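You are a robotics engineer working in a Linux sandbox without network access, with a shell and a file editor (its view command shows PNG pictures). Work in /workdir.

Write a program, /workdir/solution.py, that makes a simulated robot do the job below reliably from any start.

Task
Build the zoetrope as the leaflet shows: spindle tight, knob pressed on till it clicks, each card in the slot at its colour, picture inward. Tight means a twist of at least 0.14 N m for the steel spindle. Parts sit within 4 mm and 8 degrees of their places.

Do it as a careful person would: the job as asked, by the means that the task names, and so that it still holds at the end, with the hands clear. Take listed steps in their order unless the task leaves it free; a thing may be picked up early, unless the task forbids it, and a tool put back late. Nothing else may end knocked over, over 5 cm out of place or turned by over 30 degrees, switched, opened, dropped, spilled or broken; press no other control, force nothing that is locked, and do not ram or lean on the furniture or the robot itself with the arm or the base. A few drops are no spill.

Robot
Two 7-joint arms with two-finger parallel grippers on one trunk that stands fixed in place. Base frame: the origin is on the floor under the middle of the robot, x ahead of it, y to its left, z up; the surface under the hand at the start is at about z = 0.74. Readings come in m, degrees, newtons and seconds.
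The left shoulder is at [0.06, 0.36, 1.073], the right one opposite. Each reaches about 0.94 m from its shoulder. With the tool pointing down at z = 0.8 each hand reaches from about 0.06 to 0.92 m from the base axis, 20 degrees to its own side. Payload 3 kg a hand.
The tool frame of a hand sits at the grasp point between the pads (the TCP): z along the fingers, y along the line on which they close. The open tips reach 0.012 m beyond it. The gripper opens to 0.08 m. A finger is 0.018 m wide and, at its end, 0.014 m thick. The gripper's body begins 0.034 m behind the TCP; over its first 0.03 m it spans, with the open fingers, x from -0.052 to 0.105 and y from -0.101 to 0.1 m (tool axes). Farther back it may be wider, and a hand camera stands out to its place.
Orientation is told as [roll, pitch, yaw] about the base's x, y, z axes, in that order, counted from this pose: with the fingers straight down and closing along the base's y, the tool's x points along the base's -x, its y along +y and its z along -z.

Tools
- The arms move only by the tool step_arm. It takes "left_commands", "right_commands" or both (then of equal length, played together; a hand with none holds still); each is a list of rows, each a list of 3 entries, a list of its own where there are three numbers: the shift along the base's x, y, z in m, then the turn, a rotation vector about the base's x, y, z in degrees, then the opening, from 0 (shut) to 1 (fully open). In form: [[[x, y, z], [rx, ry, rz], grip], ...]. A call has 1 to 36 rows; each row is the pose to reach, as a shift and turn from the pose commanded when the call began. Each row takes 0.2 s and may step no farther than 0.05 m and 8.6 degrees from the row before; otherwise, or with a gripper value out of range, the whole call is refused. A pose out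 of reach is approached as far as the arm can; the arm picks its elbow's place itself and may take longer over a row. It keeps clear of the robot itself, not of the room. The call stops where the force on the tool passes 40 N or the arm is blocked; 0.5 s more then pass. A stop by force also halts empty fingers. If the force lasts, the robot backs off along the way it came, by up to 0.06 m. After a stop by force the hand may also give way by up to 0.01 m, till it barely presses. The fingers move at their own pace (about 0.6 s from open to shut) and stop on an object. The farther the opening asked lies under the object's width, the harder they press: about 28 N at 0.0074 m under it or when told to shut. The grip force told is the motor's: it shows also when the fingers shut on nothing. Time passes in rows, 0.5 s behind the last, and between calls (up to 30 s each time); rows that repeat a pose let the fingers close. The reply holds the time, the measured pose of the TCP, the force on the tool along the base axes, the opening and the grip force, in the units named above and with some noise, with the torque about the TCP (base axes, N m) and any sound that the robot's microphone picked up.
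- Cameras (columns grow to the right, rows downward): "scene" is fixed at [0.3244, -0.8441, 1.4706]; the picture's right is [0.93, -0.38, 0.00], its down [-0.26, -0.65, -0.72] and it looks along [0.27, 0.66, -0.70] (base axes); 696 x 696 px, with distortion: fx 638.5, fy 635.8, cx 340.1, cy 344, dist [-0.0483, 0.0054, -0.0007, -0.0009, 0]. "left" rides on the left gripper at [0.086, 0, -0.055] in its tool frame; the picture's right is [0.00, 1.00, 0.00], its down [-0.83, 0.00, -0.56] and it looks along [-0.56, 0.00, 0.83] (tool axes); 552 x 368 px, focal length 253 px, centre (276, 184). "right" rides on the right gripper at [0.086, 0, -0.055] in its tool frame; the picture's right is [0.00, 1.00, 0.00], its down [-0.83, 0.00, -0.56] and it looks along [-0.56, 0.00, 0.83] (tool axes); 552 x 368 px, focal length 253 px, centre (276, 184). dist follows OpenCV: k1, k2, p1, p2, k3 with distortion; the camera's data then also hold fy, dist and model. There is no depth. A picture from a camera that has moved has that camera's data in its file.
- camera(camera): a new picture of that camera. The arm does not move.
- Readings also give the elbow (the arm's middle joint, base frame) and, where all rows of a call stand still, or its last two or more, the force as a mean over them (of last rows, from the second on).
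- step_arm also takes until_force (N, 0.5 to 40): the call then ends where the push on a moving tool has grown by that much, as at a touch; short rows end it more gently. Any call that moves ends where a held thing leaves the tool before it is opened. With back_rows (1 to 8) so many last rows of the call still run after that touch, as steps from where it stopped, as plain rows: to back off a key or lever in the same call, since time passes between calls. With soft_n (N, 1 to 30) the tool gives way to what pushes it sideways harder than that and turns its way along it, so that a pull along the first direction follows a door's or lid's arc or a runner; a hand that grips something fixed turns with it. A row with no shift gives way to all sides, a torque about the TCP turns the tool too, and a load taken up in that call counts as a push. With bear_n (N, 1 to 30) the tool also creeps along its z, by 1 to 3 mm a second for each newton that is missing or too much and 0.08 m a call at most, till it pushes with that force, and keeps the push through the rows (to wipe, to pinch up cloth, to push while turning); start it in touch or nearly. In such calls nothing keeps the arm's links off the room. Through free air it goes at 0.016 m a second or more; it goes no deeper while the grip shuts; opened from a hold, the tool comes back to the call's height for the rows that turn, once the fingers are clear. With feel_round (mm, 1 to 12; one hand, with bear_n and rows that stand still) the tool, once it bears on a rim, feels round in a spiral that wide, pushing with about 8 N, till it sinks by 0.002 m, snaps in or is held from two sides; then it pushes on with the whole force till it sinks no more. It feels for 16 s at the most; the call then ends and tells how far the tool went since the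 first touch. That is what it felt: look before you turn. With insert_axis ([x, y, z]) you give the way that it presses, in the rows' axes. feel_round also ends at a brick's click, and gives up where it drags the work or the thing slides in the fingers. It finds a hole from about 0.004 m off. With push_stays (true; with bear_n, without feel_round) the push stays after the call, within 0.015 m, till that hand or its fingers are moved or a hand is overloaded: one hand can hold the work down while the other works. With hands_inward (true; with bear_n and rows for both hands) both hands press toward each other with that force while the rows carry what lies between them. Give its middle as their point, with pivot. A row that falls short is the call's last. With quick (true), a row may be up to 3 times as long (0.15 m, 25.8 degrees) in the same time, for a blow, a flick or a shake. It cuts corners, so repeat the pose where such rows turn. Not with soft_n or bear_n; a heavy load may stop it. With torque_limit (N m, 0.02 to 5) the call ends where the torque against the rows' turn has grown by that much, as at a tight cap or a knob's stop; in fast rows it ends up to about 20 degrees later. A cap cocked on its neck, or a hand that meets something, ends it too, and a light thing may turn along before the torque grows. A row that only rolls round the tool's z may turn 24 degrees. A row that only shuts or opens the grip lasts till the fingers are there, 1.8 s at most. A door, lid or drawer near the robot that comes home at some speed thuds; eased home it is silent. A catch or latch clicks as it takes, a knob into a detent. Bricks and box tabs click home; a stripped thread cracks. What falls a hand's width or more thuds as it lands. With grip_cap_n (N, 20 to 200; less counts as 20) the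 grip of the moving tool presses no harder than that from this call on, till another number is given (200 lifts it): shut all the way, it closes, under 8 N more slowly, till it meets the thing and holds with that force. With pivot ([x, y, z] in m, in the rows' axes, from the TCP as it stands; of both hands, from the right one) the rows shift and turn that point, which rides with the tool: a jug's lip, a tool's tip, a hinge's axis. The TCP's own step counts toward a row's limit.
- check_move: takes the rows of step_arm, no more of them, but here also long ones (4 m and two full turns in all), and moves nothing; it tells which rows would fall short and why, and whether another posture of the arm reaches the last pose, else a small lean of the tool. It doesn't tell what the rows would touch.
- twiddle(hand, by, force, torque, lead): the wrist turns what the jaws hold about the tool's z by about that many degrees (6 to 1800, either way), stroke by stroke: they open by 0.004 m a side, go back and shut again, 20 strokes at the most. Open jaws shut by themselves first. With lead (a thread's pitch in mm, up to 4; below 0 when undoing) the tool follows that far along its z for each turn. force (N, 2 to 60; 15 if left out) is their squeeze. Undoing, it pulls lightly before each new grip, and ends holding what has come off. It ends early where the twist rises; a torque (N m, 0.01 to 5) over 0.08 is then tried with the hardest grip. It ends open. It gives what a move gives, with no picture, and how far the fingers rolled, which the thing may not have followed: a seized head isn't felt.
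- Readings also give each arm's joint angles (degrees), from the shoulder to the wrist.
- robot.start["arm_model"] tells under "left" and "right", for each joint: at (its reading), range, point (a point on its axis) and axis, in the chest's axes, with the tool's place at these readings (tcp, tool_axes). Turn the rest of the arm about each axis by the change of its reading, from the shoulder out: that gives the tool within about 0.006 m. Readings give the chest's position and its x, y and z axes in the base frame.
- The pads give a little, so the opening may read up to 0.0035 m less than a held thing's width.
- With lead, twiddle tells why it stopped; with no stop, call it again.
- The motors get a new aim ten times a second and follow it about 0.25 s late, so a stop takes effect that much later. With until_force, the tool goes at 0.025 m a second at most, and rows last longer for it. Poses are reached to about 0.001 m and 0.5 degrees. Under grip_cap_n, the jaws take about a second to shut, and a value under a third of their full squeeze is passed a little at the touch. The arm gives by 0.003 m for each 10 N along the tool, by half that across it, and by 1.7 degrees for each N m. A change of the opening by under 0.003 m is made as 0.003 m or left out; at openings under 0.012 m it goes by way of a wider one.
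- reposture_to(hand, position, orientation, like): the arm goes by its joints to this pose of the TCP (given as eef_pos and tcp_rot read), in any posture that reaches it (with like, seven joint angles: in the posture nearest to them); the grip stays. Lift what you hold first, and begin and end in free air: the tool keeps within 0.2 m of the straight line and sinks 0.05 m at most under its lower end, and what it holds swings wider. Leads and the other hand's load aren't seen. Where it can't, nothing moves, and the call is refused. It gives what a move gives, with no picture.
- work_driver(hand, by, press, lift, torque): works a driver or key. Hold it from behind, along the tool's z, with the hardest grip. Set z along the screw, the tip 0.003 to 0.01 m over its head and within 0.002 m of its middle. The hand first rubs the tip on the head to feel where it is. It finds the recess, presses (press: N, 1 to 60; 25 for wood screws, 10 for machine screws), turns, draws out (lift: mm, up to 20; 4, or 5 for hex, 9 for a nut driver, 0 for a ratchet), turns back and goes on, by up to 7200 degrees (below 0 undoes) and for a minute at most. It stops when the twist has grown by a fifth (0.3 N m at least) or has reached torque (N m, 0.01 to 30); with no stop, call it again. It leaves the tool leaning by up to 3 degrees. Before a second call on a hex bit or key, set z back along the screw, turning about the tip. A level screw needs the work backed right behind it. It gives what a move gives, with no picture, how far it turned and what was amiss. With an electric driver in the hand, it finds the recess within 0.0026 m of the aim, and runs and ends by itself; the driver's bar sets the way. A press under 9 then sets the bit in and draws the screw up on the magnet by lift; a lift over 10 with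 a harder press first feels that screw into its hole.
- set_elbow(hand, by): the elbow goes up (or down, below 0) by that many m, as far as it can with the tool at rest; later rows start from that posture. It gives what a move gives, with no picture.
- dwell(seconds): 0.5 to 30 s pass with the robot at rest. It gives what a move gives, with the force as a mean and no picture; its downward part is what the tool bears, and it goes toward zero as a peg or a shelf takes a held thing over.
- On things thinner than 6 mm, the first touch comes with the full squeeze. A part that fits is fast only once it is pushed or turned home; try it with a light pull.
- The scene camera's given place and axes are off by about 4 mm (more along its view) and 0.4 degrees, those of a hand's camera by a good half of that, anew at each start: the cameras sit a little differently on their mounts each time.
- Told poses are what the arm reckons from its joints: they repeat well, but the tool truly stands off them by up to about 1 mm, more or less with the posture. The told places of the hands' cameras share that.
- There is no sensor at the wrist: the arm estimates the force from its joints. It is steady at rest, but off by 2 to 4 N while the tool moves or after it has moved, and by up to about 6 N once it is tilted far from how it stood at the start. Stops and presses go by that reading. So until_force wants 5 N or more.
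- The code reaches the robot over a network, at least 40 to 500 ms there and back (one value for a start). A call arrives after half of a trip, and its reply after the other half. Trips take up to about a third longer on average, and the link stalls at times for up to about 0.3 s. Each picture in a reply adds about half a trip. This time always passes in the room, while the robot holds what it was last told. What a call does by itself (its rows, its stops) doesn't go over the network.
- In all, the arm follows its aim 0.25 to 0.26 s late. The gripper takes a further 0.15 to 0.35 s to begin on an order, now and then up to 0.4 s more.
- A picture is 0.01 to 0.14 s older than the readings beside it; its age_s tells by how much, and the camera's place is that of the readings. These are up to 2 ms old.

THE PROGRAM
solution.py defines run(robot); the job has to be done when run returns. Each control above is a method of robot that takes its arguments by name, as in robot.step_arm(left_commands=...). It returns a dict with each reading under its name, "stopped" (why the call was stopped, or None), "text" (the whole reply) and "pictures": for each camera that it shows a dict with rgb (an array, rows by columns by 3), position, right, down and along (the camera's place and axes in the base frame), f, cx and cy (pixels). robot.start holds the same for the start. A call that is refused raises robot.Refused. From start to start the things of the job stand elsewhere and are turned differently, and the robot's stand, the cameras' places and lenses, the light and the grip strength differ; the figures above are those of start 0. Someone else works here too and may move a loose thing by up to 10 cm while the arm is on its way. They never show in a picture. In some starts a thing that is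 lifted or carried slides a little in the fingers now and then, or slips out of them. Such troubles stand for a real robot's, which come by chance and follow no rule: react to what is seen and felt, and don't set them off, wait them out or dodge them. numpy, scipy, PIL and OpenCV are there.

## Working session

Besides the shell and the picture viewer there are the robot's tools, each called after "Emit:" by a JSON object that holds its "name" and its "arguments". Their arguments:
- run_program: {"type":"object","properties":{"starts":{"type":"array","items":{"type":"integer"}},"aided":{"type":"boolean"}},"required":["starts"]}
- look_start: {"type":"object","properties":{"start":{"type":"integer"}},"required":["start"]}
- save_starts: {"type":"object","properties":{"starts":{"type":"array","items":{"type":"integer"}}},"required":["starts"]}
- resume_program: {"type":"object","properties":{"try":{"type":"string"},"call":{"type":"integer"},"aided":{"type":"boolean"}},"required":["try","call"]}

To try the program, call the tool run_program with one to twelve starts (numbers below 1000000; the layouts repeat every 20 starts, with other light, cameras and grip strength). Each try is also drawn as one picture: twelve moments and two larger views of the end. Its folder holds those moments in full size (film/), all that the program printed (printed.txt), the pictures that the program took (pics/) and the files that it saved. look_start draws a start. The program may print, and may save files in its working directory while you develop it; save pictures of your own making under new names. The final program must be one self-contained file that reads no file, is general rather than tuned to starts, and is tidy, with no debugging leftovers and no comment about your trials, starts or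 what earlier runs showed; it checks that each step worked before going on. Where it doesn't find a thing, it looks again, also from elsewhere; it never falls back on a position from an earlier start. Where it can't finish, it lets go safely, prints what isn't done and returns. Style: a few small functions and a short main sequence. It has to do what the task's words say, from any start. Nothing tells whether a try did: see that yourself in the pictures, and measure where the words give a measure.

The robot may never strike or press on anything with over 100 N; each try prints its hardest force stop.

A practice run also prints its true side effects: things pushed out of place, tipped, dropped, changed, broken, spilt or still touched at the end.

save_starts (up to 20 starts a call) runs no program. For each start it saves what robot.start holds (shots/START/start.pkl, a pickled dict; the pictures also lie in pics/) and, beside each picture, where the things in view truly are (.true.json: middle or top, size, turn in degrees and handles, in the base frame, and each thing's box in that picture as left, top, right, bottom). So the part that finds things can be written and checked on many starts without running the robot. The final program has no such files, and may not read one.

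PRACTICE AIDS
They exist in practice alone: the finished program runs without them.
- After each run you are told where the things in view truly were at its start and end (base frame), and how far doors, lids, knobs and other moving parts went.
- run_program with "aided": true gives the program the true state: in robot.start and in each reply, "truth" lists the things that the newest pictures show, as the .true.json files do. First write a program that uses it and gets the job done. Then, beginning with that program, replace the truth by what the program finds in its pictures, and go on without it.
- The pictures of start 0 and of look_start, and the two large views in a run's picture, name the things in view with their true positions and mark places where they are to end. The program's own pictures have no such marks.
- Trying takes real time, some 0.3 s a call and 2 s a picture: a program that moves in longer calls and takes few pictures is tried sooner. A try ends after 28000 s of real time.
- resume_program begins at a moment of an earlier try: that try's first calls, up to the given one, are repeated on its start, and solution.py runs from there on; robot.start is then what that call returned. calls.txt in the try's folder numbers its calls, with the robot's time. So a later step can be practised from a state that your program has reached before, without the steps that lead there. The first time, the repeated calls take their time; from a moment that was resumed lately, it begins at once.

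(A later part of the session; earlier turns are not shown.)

View /workdir/v/a.png

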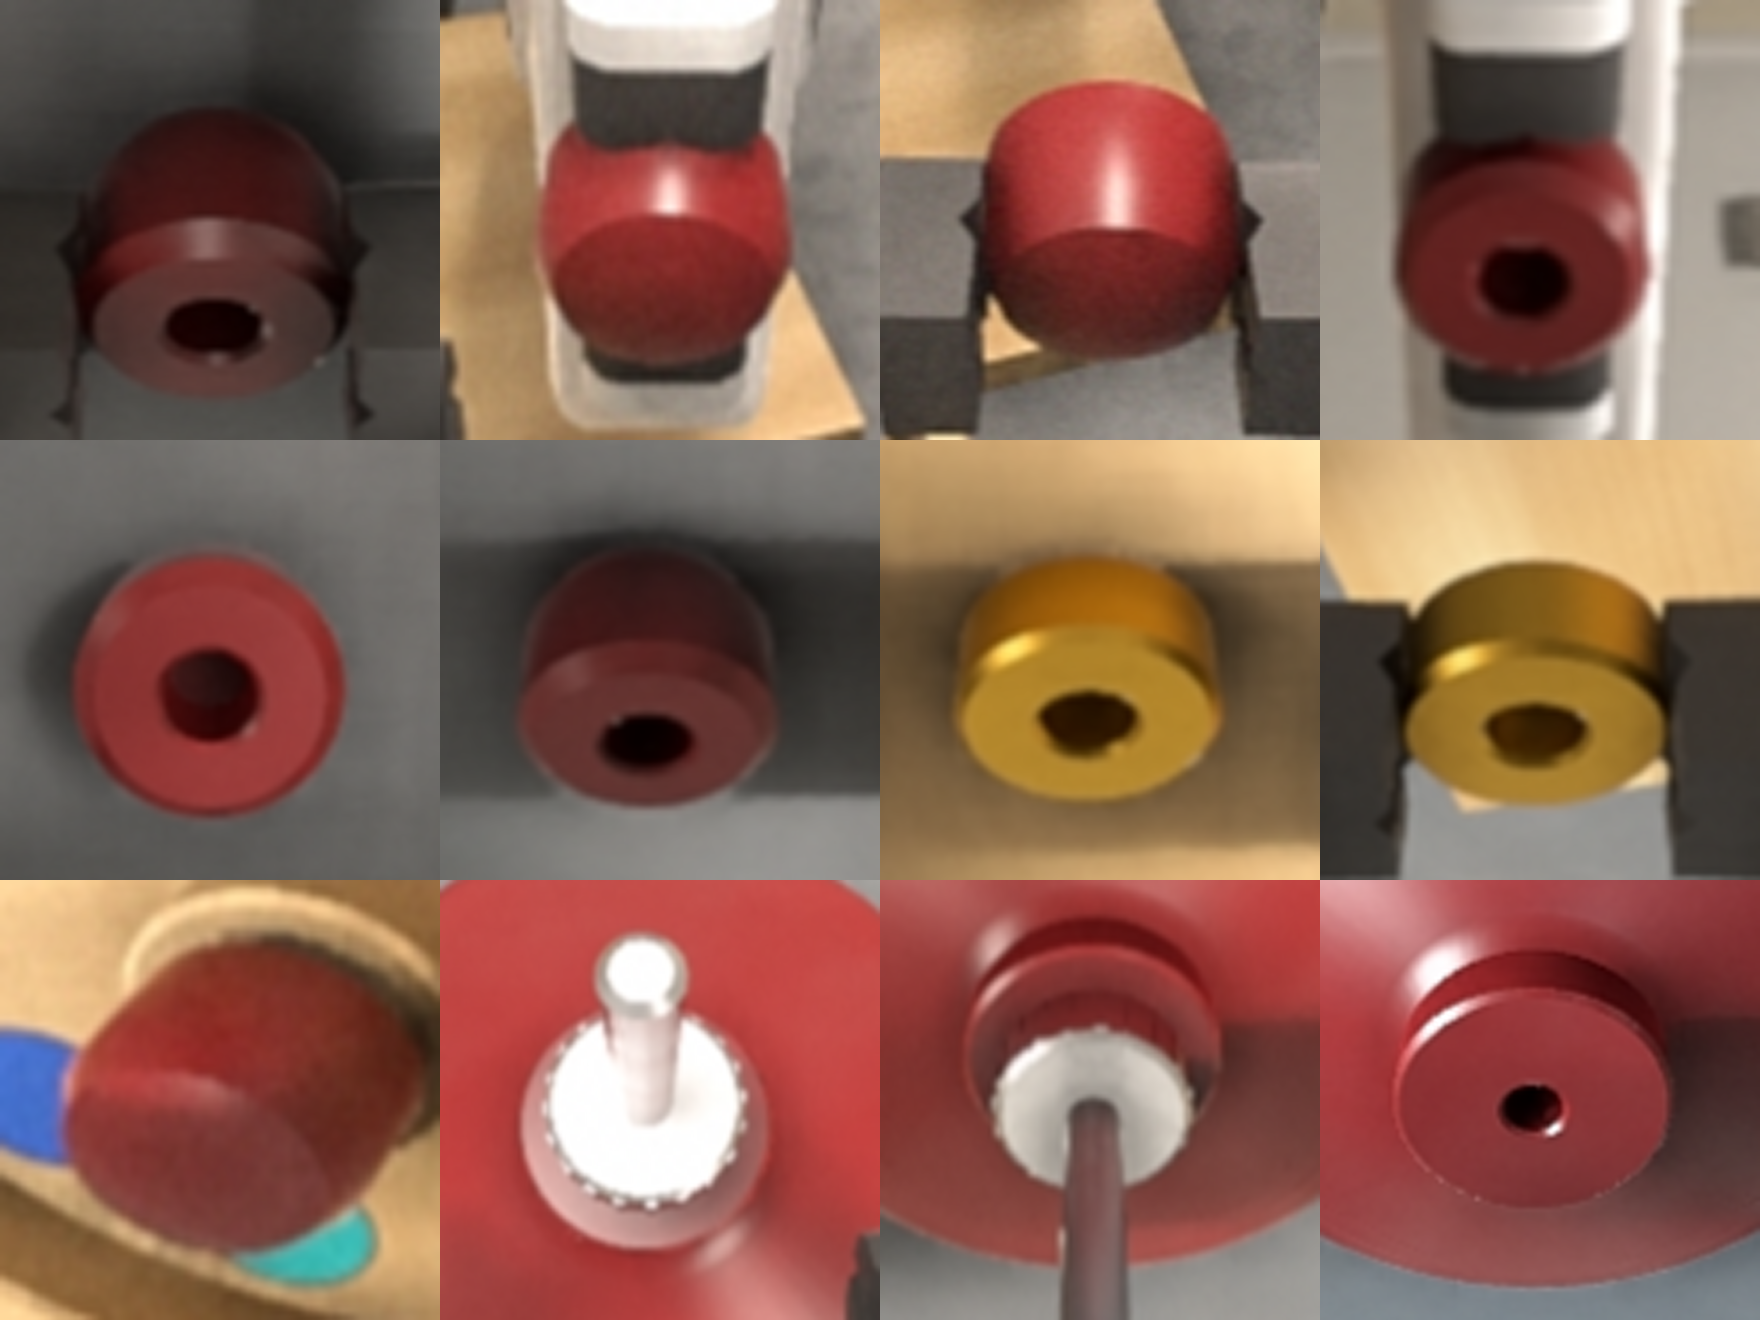

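```bash
cd /workdir; ls; ls sol dev runs shots | head -150; cat sol/10_arm.py; cat dev/hook0.py
```

```text
dev
pics
runs
shots
sol
solution.py
start0
v
dev:
base.py
cal0.py
cal1.py
e1.py
e10.py
e11.py
e12.py
e13.py
e2.py
e3.py
e4.py
e5.py
e6.py
e7.py
e8.py
e9.py
hook0.py
lg.sh
mk.sh
mk2.sh
prof.py
sheet.py
vis0.py

runs:
002_start4
003_start0
004_start0
005_start19
006_start19
007_start19
008_start19
009_start19
010_start19
011_start19
012_start19
013_start19
014_start19
015_start19
016_start19
017_start19
018_start1
018_start18
018_start3
018_start4
018_start5

shots:
0
1
10
11
12
13
14
15
16
17
18
19
2
3
4
5
6
7
8
9

sol:
10_arm.py
import cv2
import numpy as np
from scipy.optimize import least_squares, linear_sum_assignment
from scipy.spatial.transform import Rotation

UP = np.array([0.0, 0.0, 1.0])


def frame(yaw, pitch=0.0, roll=0.0):
    """Tool axes (columns) for the given angles; a pitch over 0 raises the camera's side."""
    turn = Rotation.from_euler("ZYX", [yaw, pitch, roll], degrees=True)
    return turn.as_matrix() @ np.diag([-1.0, 1.0, -1.0])


class Arm:
    """One arm: tracks its commanded pose and turns goals into eased rows."""

    def __init__(self, robot, side):
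        self.robot, self.side, self.queue = robot, side, []
        self.read(robot.start)
        self.pos, self.rot = self.tcp, self.axes
        self.ang = np.array(robot.start[side + "_tcp_rot"][::-1], float)
        self.gap = self.width

    def read(self, reply):
        get = lambda name: np.array(reply[f"{self.side}_{name}"], float)
        self.reply = reply
        self.tcp, self.axes = get("eef_pos"), frame(*get("tcp_rot")[::-1])
        self.force, self.torque = get("contact_force"), get("ft_torque")
        self.width, self.joints = float(get("width")), get("joint angles")

    def plan(self, pos=None, ang=None, gap=None, step=0.045, turn=8.3, hold=0):
        """Queue a straight leg that speeds up and slows down over two rows."""
        pos0, ang0, gap0 = self.queue[-1] if self.queue else (self.pos, self.ang, self.gap)
        pos = pos0 if pos is None else np.array(pos, float)
        ang = ang0 if ang is None else np.r_[ang, 0.0, 0.0][:3]
        gap = gap0 if gap is None else gap
        length = max(np.linalg.norm(pos - pos0) / step, np.linalg.norm(ang - ang0) / turn)
        for count in range(1, 999):
            share = np.minimum(np.minimum(np.arange(count), np.arange(count)[::-1]) + 1.0, 3.0)
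            if length * share.max() <= share.sum():
                break
        for s in np.r_[np.cumsum(share) / share.sum(), np.ones(hold)]:
            self.queue.append((pos0 + s * (pos - pos0), ang0 + s * (ang - ang0), gap))
        return self

    def play(self, **options):
        """Send the queued rows. Returns why the arm stopped early, or None."""
        queue, self.queue = self.queue, []
        while queue:
            count = 1
            while count < min(36, len(queue)) and np.linalg.norm(queue[count][1] - self.ang) < 175:
                count += 1
            part, queue = queue[:count], queue[count:]
            rows = [[list(pos - self.pos),
                     list(Rotation.from_matrix(frame(*ang) @ self.rot.T).as_rotvec(degrees=True)),
                     float(np.clip(gap / 0.08, 0, 1))] for pos, ang, gap in part]
            self.read(self.robot.step_arm(**{self.side + "_commands": rows}, **options))
            self.pos, self.ang, self.gap = part[-1]
            self.rot = frame(*self.ang)
            if self.reply["stopped"]:
                near = [np.linalg.norm(frame(*ang) - self.axes) for _, ang, _ in part]
                self.pos, self.rot, self.ang = self.tcp, self.axes, part[int(np.argmin(near))][1]
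                return self.reply["stopped"]
        return None

    def resync(self):
        """In free air the commanded pose is the measured one; adopt it if they differ."""
        if np.linalg.norm(self.tcp - self.pos) > 0.0013 or np.linalg.norm(self.axes - self.rot) > 0.025:
            self.pos, self.rot = self.tcp, self.axes

    def move(self, pos=None, ang=None, gap=None, step=0.045, turn=8.3, hold=0, **options):
        return self.plan(pos, ang, gap, step, turn, hold).play(**options)

# ---- dev helpers
import os, sys, pickle
np.set_printoptions(precision=4,suppress=True,linewidth=200)
LOG=open('log.txt','a') if os.path.exists('printed.txt') else sys.stdout
def log(*a): print(*a,file=LOG,flush=True)
class Dev:
    truth=None; n=0
class Spy:
    def __init__(s,robot): s._r=robot; s.start=robot.start; s.Refused=robot.Refused; Dev.truth=robot.start.get('truth'); Dev.last=robot.start; Dev.robot=s
    def __getattr__(s,name):
        f=getattr(s._r,name)
        def g(**k):
            r=f(**k)
            if 'truth' in r: Dev.truth=r['truth']
            if 'left_eef_pos' in r: Dev.last=r
            return r
        return g
def T(n): return next((t for t in Dev.truth if t['name'].endswith(n) or t['name'].startswith(n+' ')),None)
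def C(n): return np.array(T(n)['centre'])
def cam(c,tag=''):
    pic=Dev.robot.camera(camera=c)['pictures'][c]; d=dict(pic); d['read']={k:v for k,v in Dev.last.items() if k not in('pictures','text','arm_model')}; d['truth']=Dev.truth; d['cam']=c
    pickle.dump(d,open(f'p{Dev.n:03d}_{c}_{tag}.pkl','wb')); Dev.n+=1
    return pic
def extra(r): return [l[:160] for l in r['text'].split('\n') if not l.startswith(('left','right','chest','t:','stops so'))]
def show(a,tag,*names):
    log(tag,'t',a.reply['t'],a.tcp,'err',((a.tcp-a.pos)*1000).round(1),Rotation.from_matrix(a.axes@a.rot.T).as_rotvec(degrees=True).round(1),'F',a.force,'w',a.width,[(t['name'][:8],t['centre'],t['yaw'],t['tilt']) for n in names for t in [T(n)] if t],extra(a.reply))
CAM_P=np.array([0.0856,0,-0.0546]); CAM_A=np.array([-0.5619,0,0.8272])
def look(a,P,d,ang,tag=''):
    a.move(np.array(P)-frame(*ang)@(CAM_P+d*CAM_A),ang,hold=1); return cam(a.side,tag)
```

```bash
cd /workdir; cat dev/vis0.py; cat dev/cal1.py; cat dev/e13.py; cat dev/sheet.py dev/mk2.sh dev/lg.sh; ls runs/018_start1 runs/018_start1/* | head -80
```

```text
import pickle,glob,numpy as np,cv2
from scipy.optimize import least_squares
from scipy.spatial.transform import Rotation as Rot
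np.set_printoptions(precision=4,suppress=True,linewidth=160)
R0=np.diag([-1.,1,-1])
def rmat(rpy): return Rot.from_euler('xyz',rpy,degrees=True).as_matrix()@R0
class V:
    def __init__(s,f):
        s.d=d=pickle.load(open(f,'rb')); s.name=f.split('/')[-1]; s.rgb=d['rgb'].astype(np.float32); s.p=np.array(d['position']); s.R=Rot.from_matrix(np.array([d['right'],d['down'],d['along']]).T).as_matrix(); s.f=d['f']; s.c=np.array([d['cx']-.5,d['cy']-.5])
        s.p0,s.R0=s.p.copy(),s.R.copy()
    def T(s,n): return next(t for t in s.d['truth'] if n in t['name'])
    def proj(s,P):
        q=(P-s.p)@s.R; return s.f*q[...,:2]/q[...,2:]+s.c
    def samp(s,uv):
        uv=uv.astype(np.float32); sh=uv.shape[:-1]; uv=uv.reshape(-1,sh[-1],2)
        return cv2.remap(s.rgb,uv[...,0],uv[...,1],cv2.INTER_CUBIC).reshape(*sh,3)
    def plane(s,o,ex,ey,half,res):
        a=np.arange(-half,half,res); P=o+a[None,:,None]*np.array(ex)+a[:,None,None]*np.array(ey)
        return np.clip(s.samp(s.proj(P)),0,255)
def dots(v,c,yaw,rd,z,rdot):
    out=[]
    for k in range(12):
        a=np.radians(yaw-30*k); o=np.array([c[0]+rd*np.cos(a),c[1]+rd*np.sin(a),z])
        for span in(0.005,0.002,0.002):
            t=np.linspace(0,2*np.pi,48,endpoint=False); u=np.c_[np.cos(t),np.sin(t),0*t]; r=rdot+np.linspace(-span,span,41)
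            I=v.samp(v.proj(o+r[None,:,None]*u[:,None]))
            g=np.linalg.norm(I[:,3:]-I[:,:-3],axis=2); 
            wood=I[:,-3:].mean(1,keepdims=True); dist=np.linalg.norm(I-wood,axis=2)
            thr=0.5*dist.max(1,keepdims=True); idx=40-np.argmax((dist>thr)[:,::-1],1); idx=np.clip(idx,0,39)
            d0,d1=dist[np.arange(48),idx],dist[np.arange(48),idx+1]
            rr=r[idx]+(r[1]-r[0])*np.clip((d0-thr[:,0])/(d0-d1+1e-6),0,1)
            f=least_squares(lambda x:(x[0]*u[:,0]+x[1]*u[:,1]+x[2]-rr)*1000,[0,0,rdot],loss='cauchy',f_scale=0.2)
            o=o+[f.x[0],f.x[1],0]
        out.append((o,f.x[2],np.median(abs(f.fun)),np.mean(abs(f.fun)<0.4)))
    return out
import sys; sys.path.insert(0,'dev')
from vis0 import *
def run(fs,free):
    Vs=[V(f) for f in fs]; t=Vs[0].T('dish'); x=np.zeros(16)
    for it in range(3):
        def setv(x):
            for v in Vs: v.p=v.p0+v.R0@x[:3]/1000; v.R=v.R0@Rot.from_rotvec(x[3:6],degrees=True).as_matrix(); v.f=253.3+x[13]*('f' in free); v.c=np.array([275.5,183.5])+x[14:16]*('c' in free)
        setv(x); O=[]
        for v in Vs:
            D=dots(v,np.array(t['centre'])+x[6:9]/1000,t['yaw']+90+x[9],0.056,0.764+x[8]/1000,0.0103)
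            ok=[k for k,d in enumerate(D) if d[3]>0.75 and abs(d[1]-0.0103)<0.001]
            O.append((v,ok,np.array([v.proj(D[k][0]) for k in ok]).reshape(-1,2),np.median([d[1] for d in D])))
        def res(x,split=False):
            setv(x); a=np.radians(t['yaw']+90+x[9]-30*np.arange(12)); r=0.056+x[10]/1000*('r' in free)
            P=np.c_[r*np.cos(a),r*np.sin(a),0*a]+np.r_[t['centre'][:2],0.764]+x[6:9]/1000
            o=[v.proj(P[ok])-uv for v,ok,uv,_ in O]
            return o if split else np.r_[np.concatenate(o).ravel(),x*1e-3]
        f=least_squares(res,x,loss='soft_l1',f_scale=0.3); x=f.x
    print(free,'cam',x[:3].round(2),x[3:6].round(2),'dish',x[6:11].round(2),'f,c',x[13:].round(2),'rms',np.sqrt(np.mean(f.fun**2)).round(3),'rdot',np.mean([o[3] for o in O]).round(5))
    return x
if __name__=='__main__':
  for h in('right','left'):
    for free in('','r','f','c','rfc'): run(sorted(glob.glob(f'runs/005_start19/p*{h}_dish*.pkl')),free)
  run(sorted(glob.glob(f'runs/004_start0/p*right_dish*.pkl')),'')
def run(robot):
    robot=Spy(robot); r=Arm(robot,'right'); l=Arm(robot,'left')
    l.move([.5,.33,1.0],[0],gap=0); cam('left','rack'); l.move([.6,.27,.98]); cam('left','rack'); l.move([.45,.4,1.0])
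    for p in([.5,-.08,.98],[.65,-.1,.98],[.65,-.4,.98],[.5,-.4,.98]): r.move(p,[0],gap=0); cam('right','survey')
    r.move([.55,-.1,.98],gap=0.05); cam('right','survey'); F=C('foot'); print(F)
    if np.hypot(F[0]-.06,F[1]+.36)<.79:
        G=np.array([.55,F[1],0]); r.move([F[0],F[1],.85],gap=0.07); cam('right','foot'); r.move([F[0],F[1],.82]); F=C('foot'); r.move([F[0],F[1],.82]); r.move([F[0],F[1],.776],step=0.01); r.move(gap=0); show(r,'grip','foot'); cam('right','footheld')
        r.move([F[0],F[1],.79],step=0.01); r.move([G[0],G[1],.79],[40],step=0.02); show(r,'held','foot'); r.move([G[0],G[1],.772],step=0.005,until_force=5); r.move(gap=0.07); show(r,'put','foot'); r.move([G[0],G[1],.86])
    else:
        for x in(.74,.76,.78,.8,.82): log(x,robot.check_move(right_commands=[[list(np.array([x,F[1],.78])-r.pos),[0,0,0],1]])['text'])
        return
    for a,s in((r,1),(l,-1)):
        F=C('foot')
        for dx,dy,z,yaw in((0,-.09,.90,0),(0,.09,.90,0),(0,0,.82,0),(0,0,.86,90),(0,0,.82,180),(0,0,.92,180)):
            a.move([F[0]+dx,F[1]+dy*s,z],[yaw*s],gap=0.08); cam(a.side,'cal'); show(a,'cal','foot')
        a.move([.48,-.33*s,1.0],[0])
import sys,glob,pickle,numpy as np,cv2
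# usage: sheet.py out.png cols scale files...
out,cols,sc=sys.argv[1],int(sys.argv[2]),float(sys.argv[3]); ims=[]
for f in sys.argv[4:]:
    im=pickle.load(open(f,'rb'))['rgb'][...,::-1] if f.endswith('pkl') else cv2.imread(f)
    im=cv2.resize(np.ascontiguousarray(im),None,fx=sc,fy=sc,interpolation=cv2.INTER_CUBIC if sc>=1 else cv2.INTER_AREA)
    cv2.putText(im,f.split('/')[-1][:-4],(4,14),0,0.5,(0,255,255),1); ims.append(im)
H=max(i.shape[0] for i in ims);W=max(i.shape[1] for i in ims)
S=np.zeros((H*((len(ims)+cols-1)//cols),W*cols,3),np.uint8)
for k,i in enumerate(ims): S[k//cols*H:k//cols*H+i.shape[0],k%cols*W:k%cols*W+i.shape[1]]=i
cv2.imwrite(out,S)
#!/bin/bash
cd /workdir; cat sol/10_arm.py dev/hook0.py dev/$1.py > solution.py
#!/bin/bash
R=$(ls -d /workdir/runs/*_start* | tail -1); sed -E 's/ q=\[[^]]*\]//; s/"(right|left) joints allow[^"]*",? ?//' $R/log.txt
runs/018_start1/calls.txt
runs/018_start1/film.png
runs/018_start1/log.txt
runs/018_start1/p000_left_rack.pkl
runs/018_start1/p001_left_rack.pkl
runs/018_start1/p002_right_survey.pkl
runs/018_start1/p003_right_survey.pkl
runs/018_start1/p004_right_survey.pkl
runs/018_start1/p005_right_survey.pkl
runs/018_start1/p006_right_survey.pkl
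runs/018_start1/p007_right_foot.pkl
runs/018_start1/p008_right_footheld.pkl
runs/018_start1/p009_right_cal.pkl
runs/018_start1/p010_right_cal.pkl
runs/018_start1/p011_right_cal.pkl
runs/018_start1/p012_right_cal.pkl
runs/018_start1/p013_right_cal.pkl
runs/018_start1/p014_right_cal.pkl
runs/018_start1/p015_left_cal.pkl
runs/018_start1/p016_left_cal.pkl
runs/018_start1/p017_left_cal.pkl
runs/018_start1/p018_left_cal.pkl
runs/018_start1/p019_left_cal.pkl
runs/018_start1/p020_left_cal.pkl
runs/018_start1/printed.txt
runs/018_start1/solution.py

runs/018_start1:
calls.txt
film
film.png
log.txt
p000_left_rack.pkl
p001_left_rack.pkl
p002_right_survey.pkl
p003_right_survey.pkl
p004_right_survey.pkl
p005_right_survey.pkl
p006_right_survey.pkl
p007_right_foot.pkl
p008_right_footheld.pkl
p009_right_cal.pkl
p010_right_cal.pkl
p011_right_cal.pkl
p012_right_cal.pkl
p013_right_cal.pkl
p014_right_cal.pkl
p015_left_cal.pkl
p016_left_cal.pkl
p017_left_cal.pkl
p018_left_cal.pkl
p019_left_cal.pkl
p020_left_cal.pkl
pics
printed.txt
solution.py

runs/018_start1/film:
00_0s.png
01_7s.png
02_13s.png
03_20s.png
04_25s.png
05_30s.png
06_45s.png
07_52s.png
08_57s.png
09_66s.png
10_72s.png
11_73s.png

runs/018_start1/pics:
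000_left.json
000_left.png
000_right.json
000_right.png
000_scene.json
000_scene.png
002_left.json
002_left.png
```

```bash
cd /workdir; python dev/sheet.py v/s1.png 3 1 runs/018_start4/p00[0-8]*.pkl; ls shots/4 shots/4/pics; cat shots/4/pics/*scene.true.json | head -c 2500
```

```text
shots/4:
pics
start.pkl

shots/4/pics:
000_left.json
000_left.png
000_left.true.json
000_right.json
000_right.png
000_right.true.json
000_scene.json
000_scene.png
000_scene.true.json
{"time_s": 0.0, "things": [{"name": "zoetrope foot", "centre": [0.651, -0.027, 0.757], "size": [0.13, 0.13, 0.034], "yaw": -175.0, "tilt": 0, "foot_top_z": [0.74, 0.774], "box": [338, 338, 417, 398]}, {"name": "brass bearing ring", "centre": [0.609, -0.154, 0.752], "size": [0.024, 0.024, 0.01], "yaw": 171.0, "tilt": 90, "foot_top_z": [0.738, 0.766], "box": [385, 432, 401, 443]}, {"name": "red zoetrope card", "centre": [0.506, 0.355, 0.788], "size": [0.036, 0.002, 0.084], "yaw": -84.0, "tilt": 2, "foot_top_z": [0.746, 0.83], "box": [198, 204, 214, 245]}, {"name": "orange zoetrope card", "centre": [0.587, 0.219, 0.788], "size": [0.036, 0.002, 0.084], "yaw": -84.0, "tilt": 2, "foot_top_z": [0.746, 0.83], "box": [272, 241, 286, 270]}, {"name": "yellow zoetrope card", "centre": [0.71, 0.306, 0.788], "size": [0.036, 0.002, 0.084], "yaw": -84.0, "tilt": 2, "foot_top_z": [0.746, 0.83], "box": [315, 185, 327, 223]}, {"name": "green zoetrope card", "centre": [0.571, 0.362, 0.788], "size": [0.036, 0.002, 0.084], "yaw": -84.0, "tilt": 2, "foot_top_z": [0.746, 0.83], "box": [231, 189, 246, 229]}, {"name": "teal zoetrope card", "centre": [0.653, 0.227, 0.788], "size": [0.036, 0.002, 0.084], "yaw": -84.0, "tilt": 2, "foot_top_z": [0.746, 0.83], "box": [305, 225, 314, 256]}, {"name": "blue zoetrope card", "centre": [0.514,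 0.283, 0.788], "size": [0.036, 0.002, 0.084], "yaw": -84.0, "tilt": 2, "foot_top_z": [0.746, 0.83], "box": [218, 230, 229, 250]}, {"name": "purple zoetrope card", "centre": [0.637, 0.37, 0.788], "size": [0.036, 0.002, 0.084], "yaw": -84.0, "tilt": 2, "foot_top_z": [0.746, 0.83], "box": [263, 175, 277, 214]}, {"name": "pink zoetrope card", "centre": [0.719, 0.234, 0.788], "size": [0.036, 0.002, 0.084], "yaw": -84.0, "tilt": 2, "foot_top_z": [0.746, 0.83], "box": [337, 210, 345, 219]}, {"name": "brown zoetrope card", "centre": [0.579, 0.291, 0.788], "size": [0.036, 0.002, 0.084], "yaw": -84.0, "tilt": 2, "foot_top_z": [0.746, 0.83], "box": [251, 215, 266, 255]}, {"name": "grey zoetrope card", "centre": [0.702, 0.377, 0.788], "size": [0.036, 0.002, 0.084], "yaw": -84.0, "tilt": 2, "foot_top_z": [0.746, 0.83], "box": [294, 161, 307, 200]}, {"name": "white zoetrope card", "centre": [0.522, 0.212, 0.788], "size": [0.036, 0.002, 0.084], "yaw": -84.0, "tilt": 2, "foot_top_z": [0.746, 0.83]}, {"name": "black zoetrope card", "centre": [0.645, 0.298, 0.788], "size": [0.036, 0.002, 0.084], "yaw": -84.0, "tilt": 2, "foot_top_z": [0.746, 0.83], "box": [283, 200, 297,
```

View /workdir/v/s1.png

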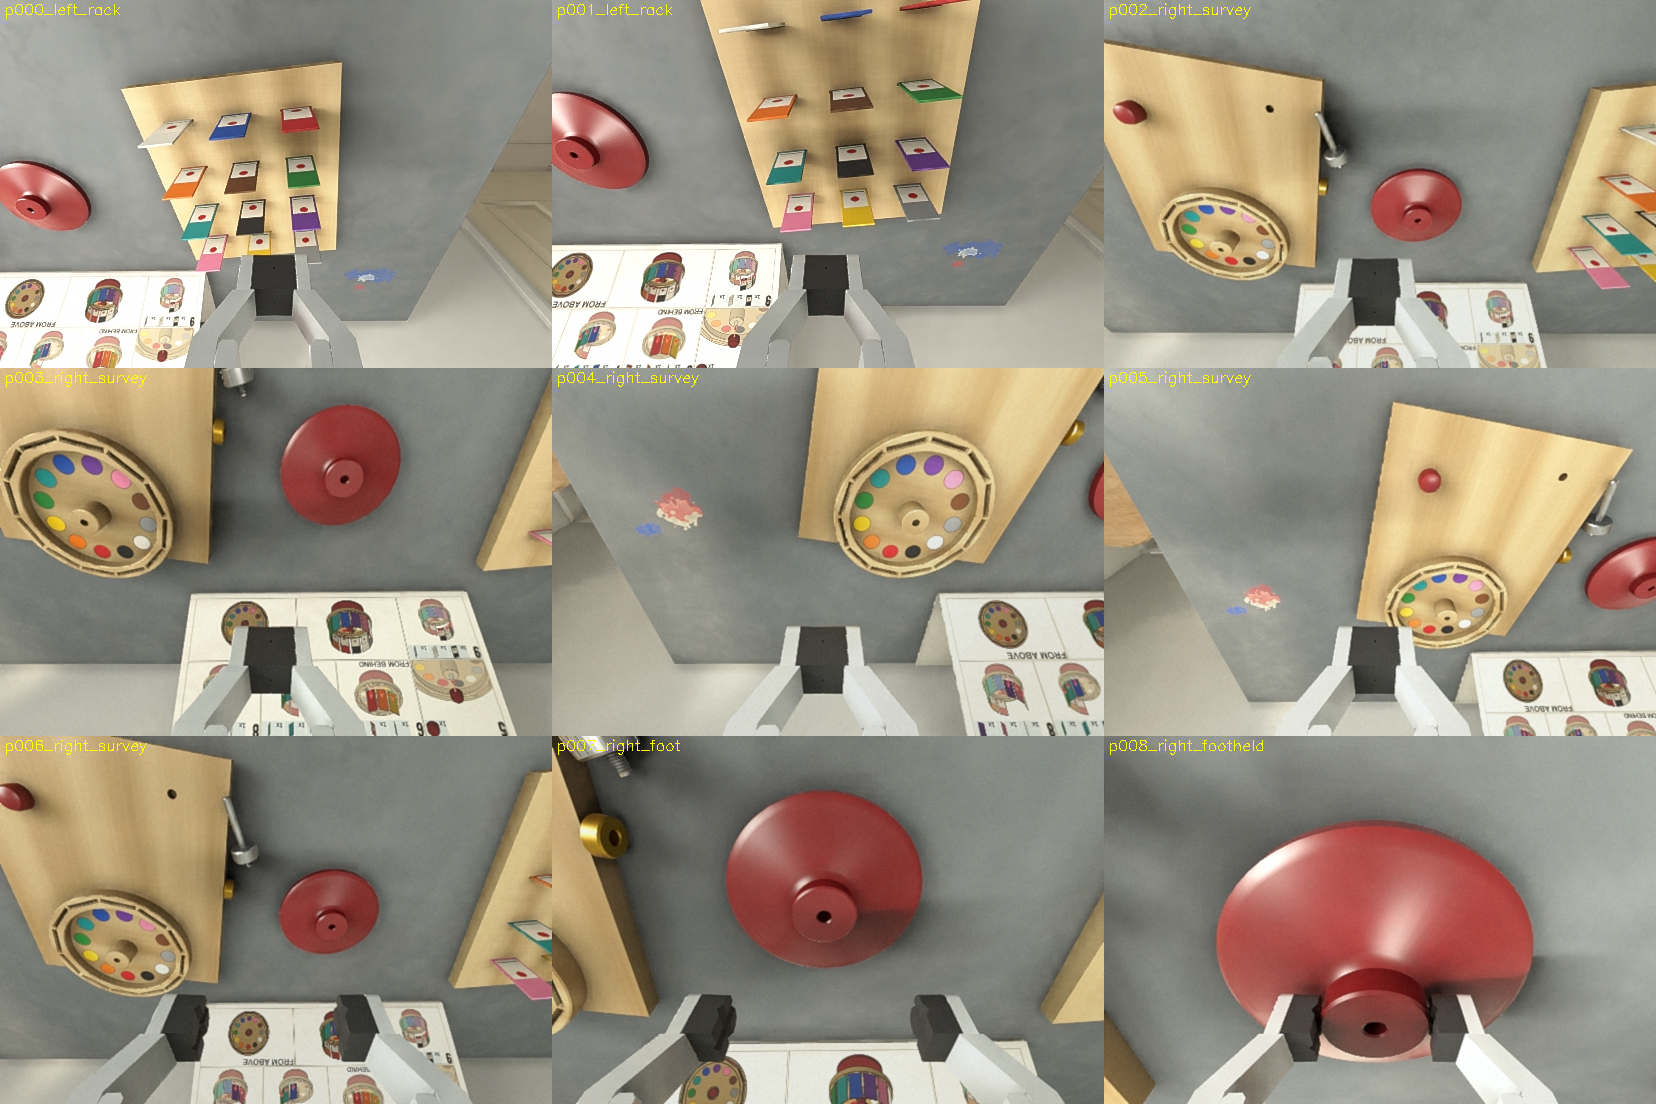

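View /workdir/start0/pics/000_scene.png

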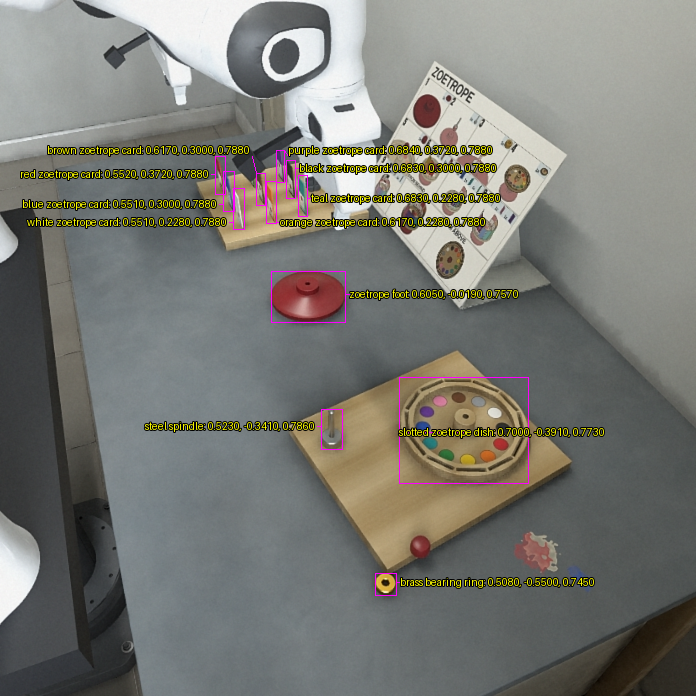

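```bash
cd /workdir; cat > dev/lay.py <<'E'
import json,glob
for s in range(20):
    th={}
    for f in glob.glob(f'shots/{s}/pics/*.true.json'):
        for t in json.load(open(f))['things']: th[t['name']]=t
    o=[]
    for k in('foot','dish','spindle','ring','knob'):
        t=next((t for n,t in th.items() if n.endswith(k)),None)
        o.append(f"{k[:2]} {t['centre']} y{t['yaw']:.0f} t{t['tilt']}" if t else k+' ?')
    print(s,' | '.join(o))
E
python dev/lay.py; python - <<'E'
import cv2,numpy as np
ims=[cv2.imread(f'/workdir/shots/{s}/pics/000_scene.png')[230:660,220:696] for s in range(20)]
for s,i in enumerate(ims): cv2.putText(i,str(s),(5,25),0,0.9,(0,255,255),2)
S=np.vstack([np.hstack(ims[r*5:r*5+5]) for r in range(4)])
cv2.imwrite('/workdir/v/s2.png',cv2.resize(S,None,fx=.8,fy=.8,interpolation=cv2.INTER_AREA))
E
```

```text
0 fo [0.605, -0.019, 0.757] y-18 t0 | di [0.7, -0.391, 0.773] y-143 t0 | sp [0.523, -0.341, 0.786] y-81 t0 | ri [0.508, -0.55, 0.745] y93 t0 | knob ?
1 fo [0.659, -0.01, 0.757] y-41 t0 | di [0.657, -0.335, 0.773] y0 t0 | sp [0.526, -0.148, 0.751] y-24 t101 | ri [0.525, -0.258, 0.763] y-75 t0 | knob ?
2 fo [0.578, 0.03, 0.757] y92 t0 | di [0.687, -0.39, 0.773] y-18 t0 | sp [0.546, -0.167, 0.758] y98 t82 | ri [0.501, -0.237, 0.763] y30 t0 | knob ?
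3 fo [0.658, -0.058, 0.757] y-113 t0 | di [0.702, -0.289, 0.773] y72 t0 | sp [0.53, -0.264, 0.761] y99 t73 | ri [0.527, -0.386, 0.763] y-100 t0 | knob ?
4 fo [0.651, -0.027, 0.757] y-175 t0 | di [0.693, -0.303, 0.773] y-106 t0 | sp [0.541, -0.136, 0.758] y90 t82 | ri [0.609, -0.154, 0.752] y171 t90 | knob ?
5 fo [0.668, -0.032, 0.757] y-171 t0 | di [0.626, -0.459, 0.773] y-110 t0 | sp [0.55, -0.288, 0.786] y-119 t0 | ri [0.702, -0.328, 0.763] y107 t0 | knob ?
6 fo [0.686, -0.082, 0.757] y-35 t0 | di [0.649, -0.499, 0.773] y67 t0 | sp [0.488, -0.338, 0.786] y-106 t0 | ri [0.697, -0.372, 0.763] y33 t0 | knob ?
7 fo [0.619, -0.112, 0.757] y-87 t0 | di [0.721, -0.32, 0.773] y-89 t0 | sp [0.51, -0.253, 0.751] y-28 t101 | ri [0.52, -0.357, 0.763] y-127 t0 | knob ?
8 fo [0.635, 0.064, 0.757] y-48 t0 | di [0.73, -0.376, 0.773] y32 t0 | sp [0.522, -0.244, 0.786] y-99 t0 | ri [0.503, -0.194, 0.763] y-103 t0 | knob ?
9 fo [0.644, 0.07, 0.757] y-85 t0 | di [0.654, -0.259, 0.773] y-89 t0 | sp [0.521, -0.106, 0.751] y-32 t101 | ri [0.721, -0.144, 0.763] y94 t0 | knob ?
10 fo [0.726, 0.037, 0.757] y54 t0 | di [0.662, -0.259, 0.773] y89 t0 | sp [0.532, -0.292, 0.786] y-89 t0 | ri [0.487, -0.411, 0.752] y-90 t90 | knob ?
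11 fo [0.681, -0.129, 0.757] y122 t0 | di [0.741, -0.453, 0.773] y-53 t0 | sp [0.542, -0.326, 0.786] y-93 t0 | ri [0.547, -0.281, 0.763] y138 t0 | knob ?
12 fo [0.567, 0.014, 0.757] y155 t0 | di [0.697, -0.282, 0.773] y-6 t0 | sp [0.525, -0.237, 0.786] y-107 t0 | ri [0.438, -0.396, 0.763] y-16 t0 | knob ?
13 fo [0.596, 0.009, 0.757] y24 t0 | di [0.662, -0.281, 0.773] y165 t0 | sp [0.532, -0.286, 0.786] y-106 t0 | ri [0.752, -0.396, 0.763] y-40 t0 | knob ?
14 fo [0.593, -0.072, 0.757] y-38 t0 | di [0.703, -0.531, 0.773] y21 t0 | sp [0.535, -0.378, 0.786] y-105 t0 | ri [0.556, -0.321, 0.752] y-14 t90 | knob ?
15 fo [0.698, -0.007, 0.757] y-137 t0 | di [0.665, -0.289, 0.773] y75 t0 | sp [0.488, -0.254, 0.786] y-89 t0 | ri [0.45, -0.473, 0.745] y-159 t180 | knob ?
16 fo [0.622, 0.034, 0.757] y25 t0 | di [0.681, -0.376, 0.773] y67 t0 | sp [0.529, -0.205, 0.786] y-108 t0 | ri [0.557, -0.344, 0.763] y132 t0 | knob ?
17 fo [0.672, 0.056, 0.757] y-1 t0 | di [0.722, -0.308, 0.773] y-3 t0 | sp [0.571, -0.166, 0.76] y101 t75 | ri [0.588, -0.419, 0.763] y-44 t0 | knob ?
18 fo [0.793, -0.007, 0.757] y-127 t0 | di [0.777, -0.334, 0.773] y-119 t0 | sp [0.581, -0.212, 0.786] y-97 t0 | ri [0.63, -0.166, 0.763] y93 t0 | knob ?
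19 fo [0.586, 0.007, 0.757] y94 t0 | di [0.668, -0.173, 0.773] y-2 t0 | sp [0.505, -0.22, 0.786] y-76 t0 | ri [0.528, -0.361, 0.763] y22 t0 | knob ?
```

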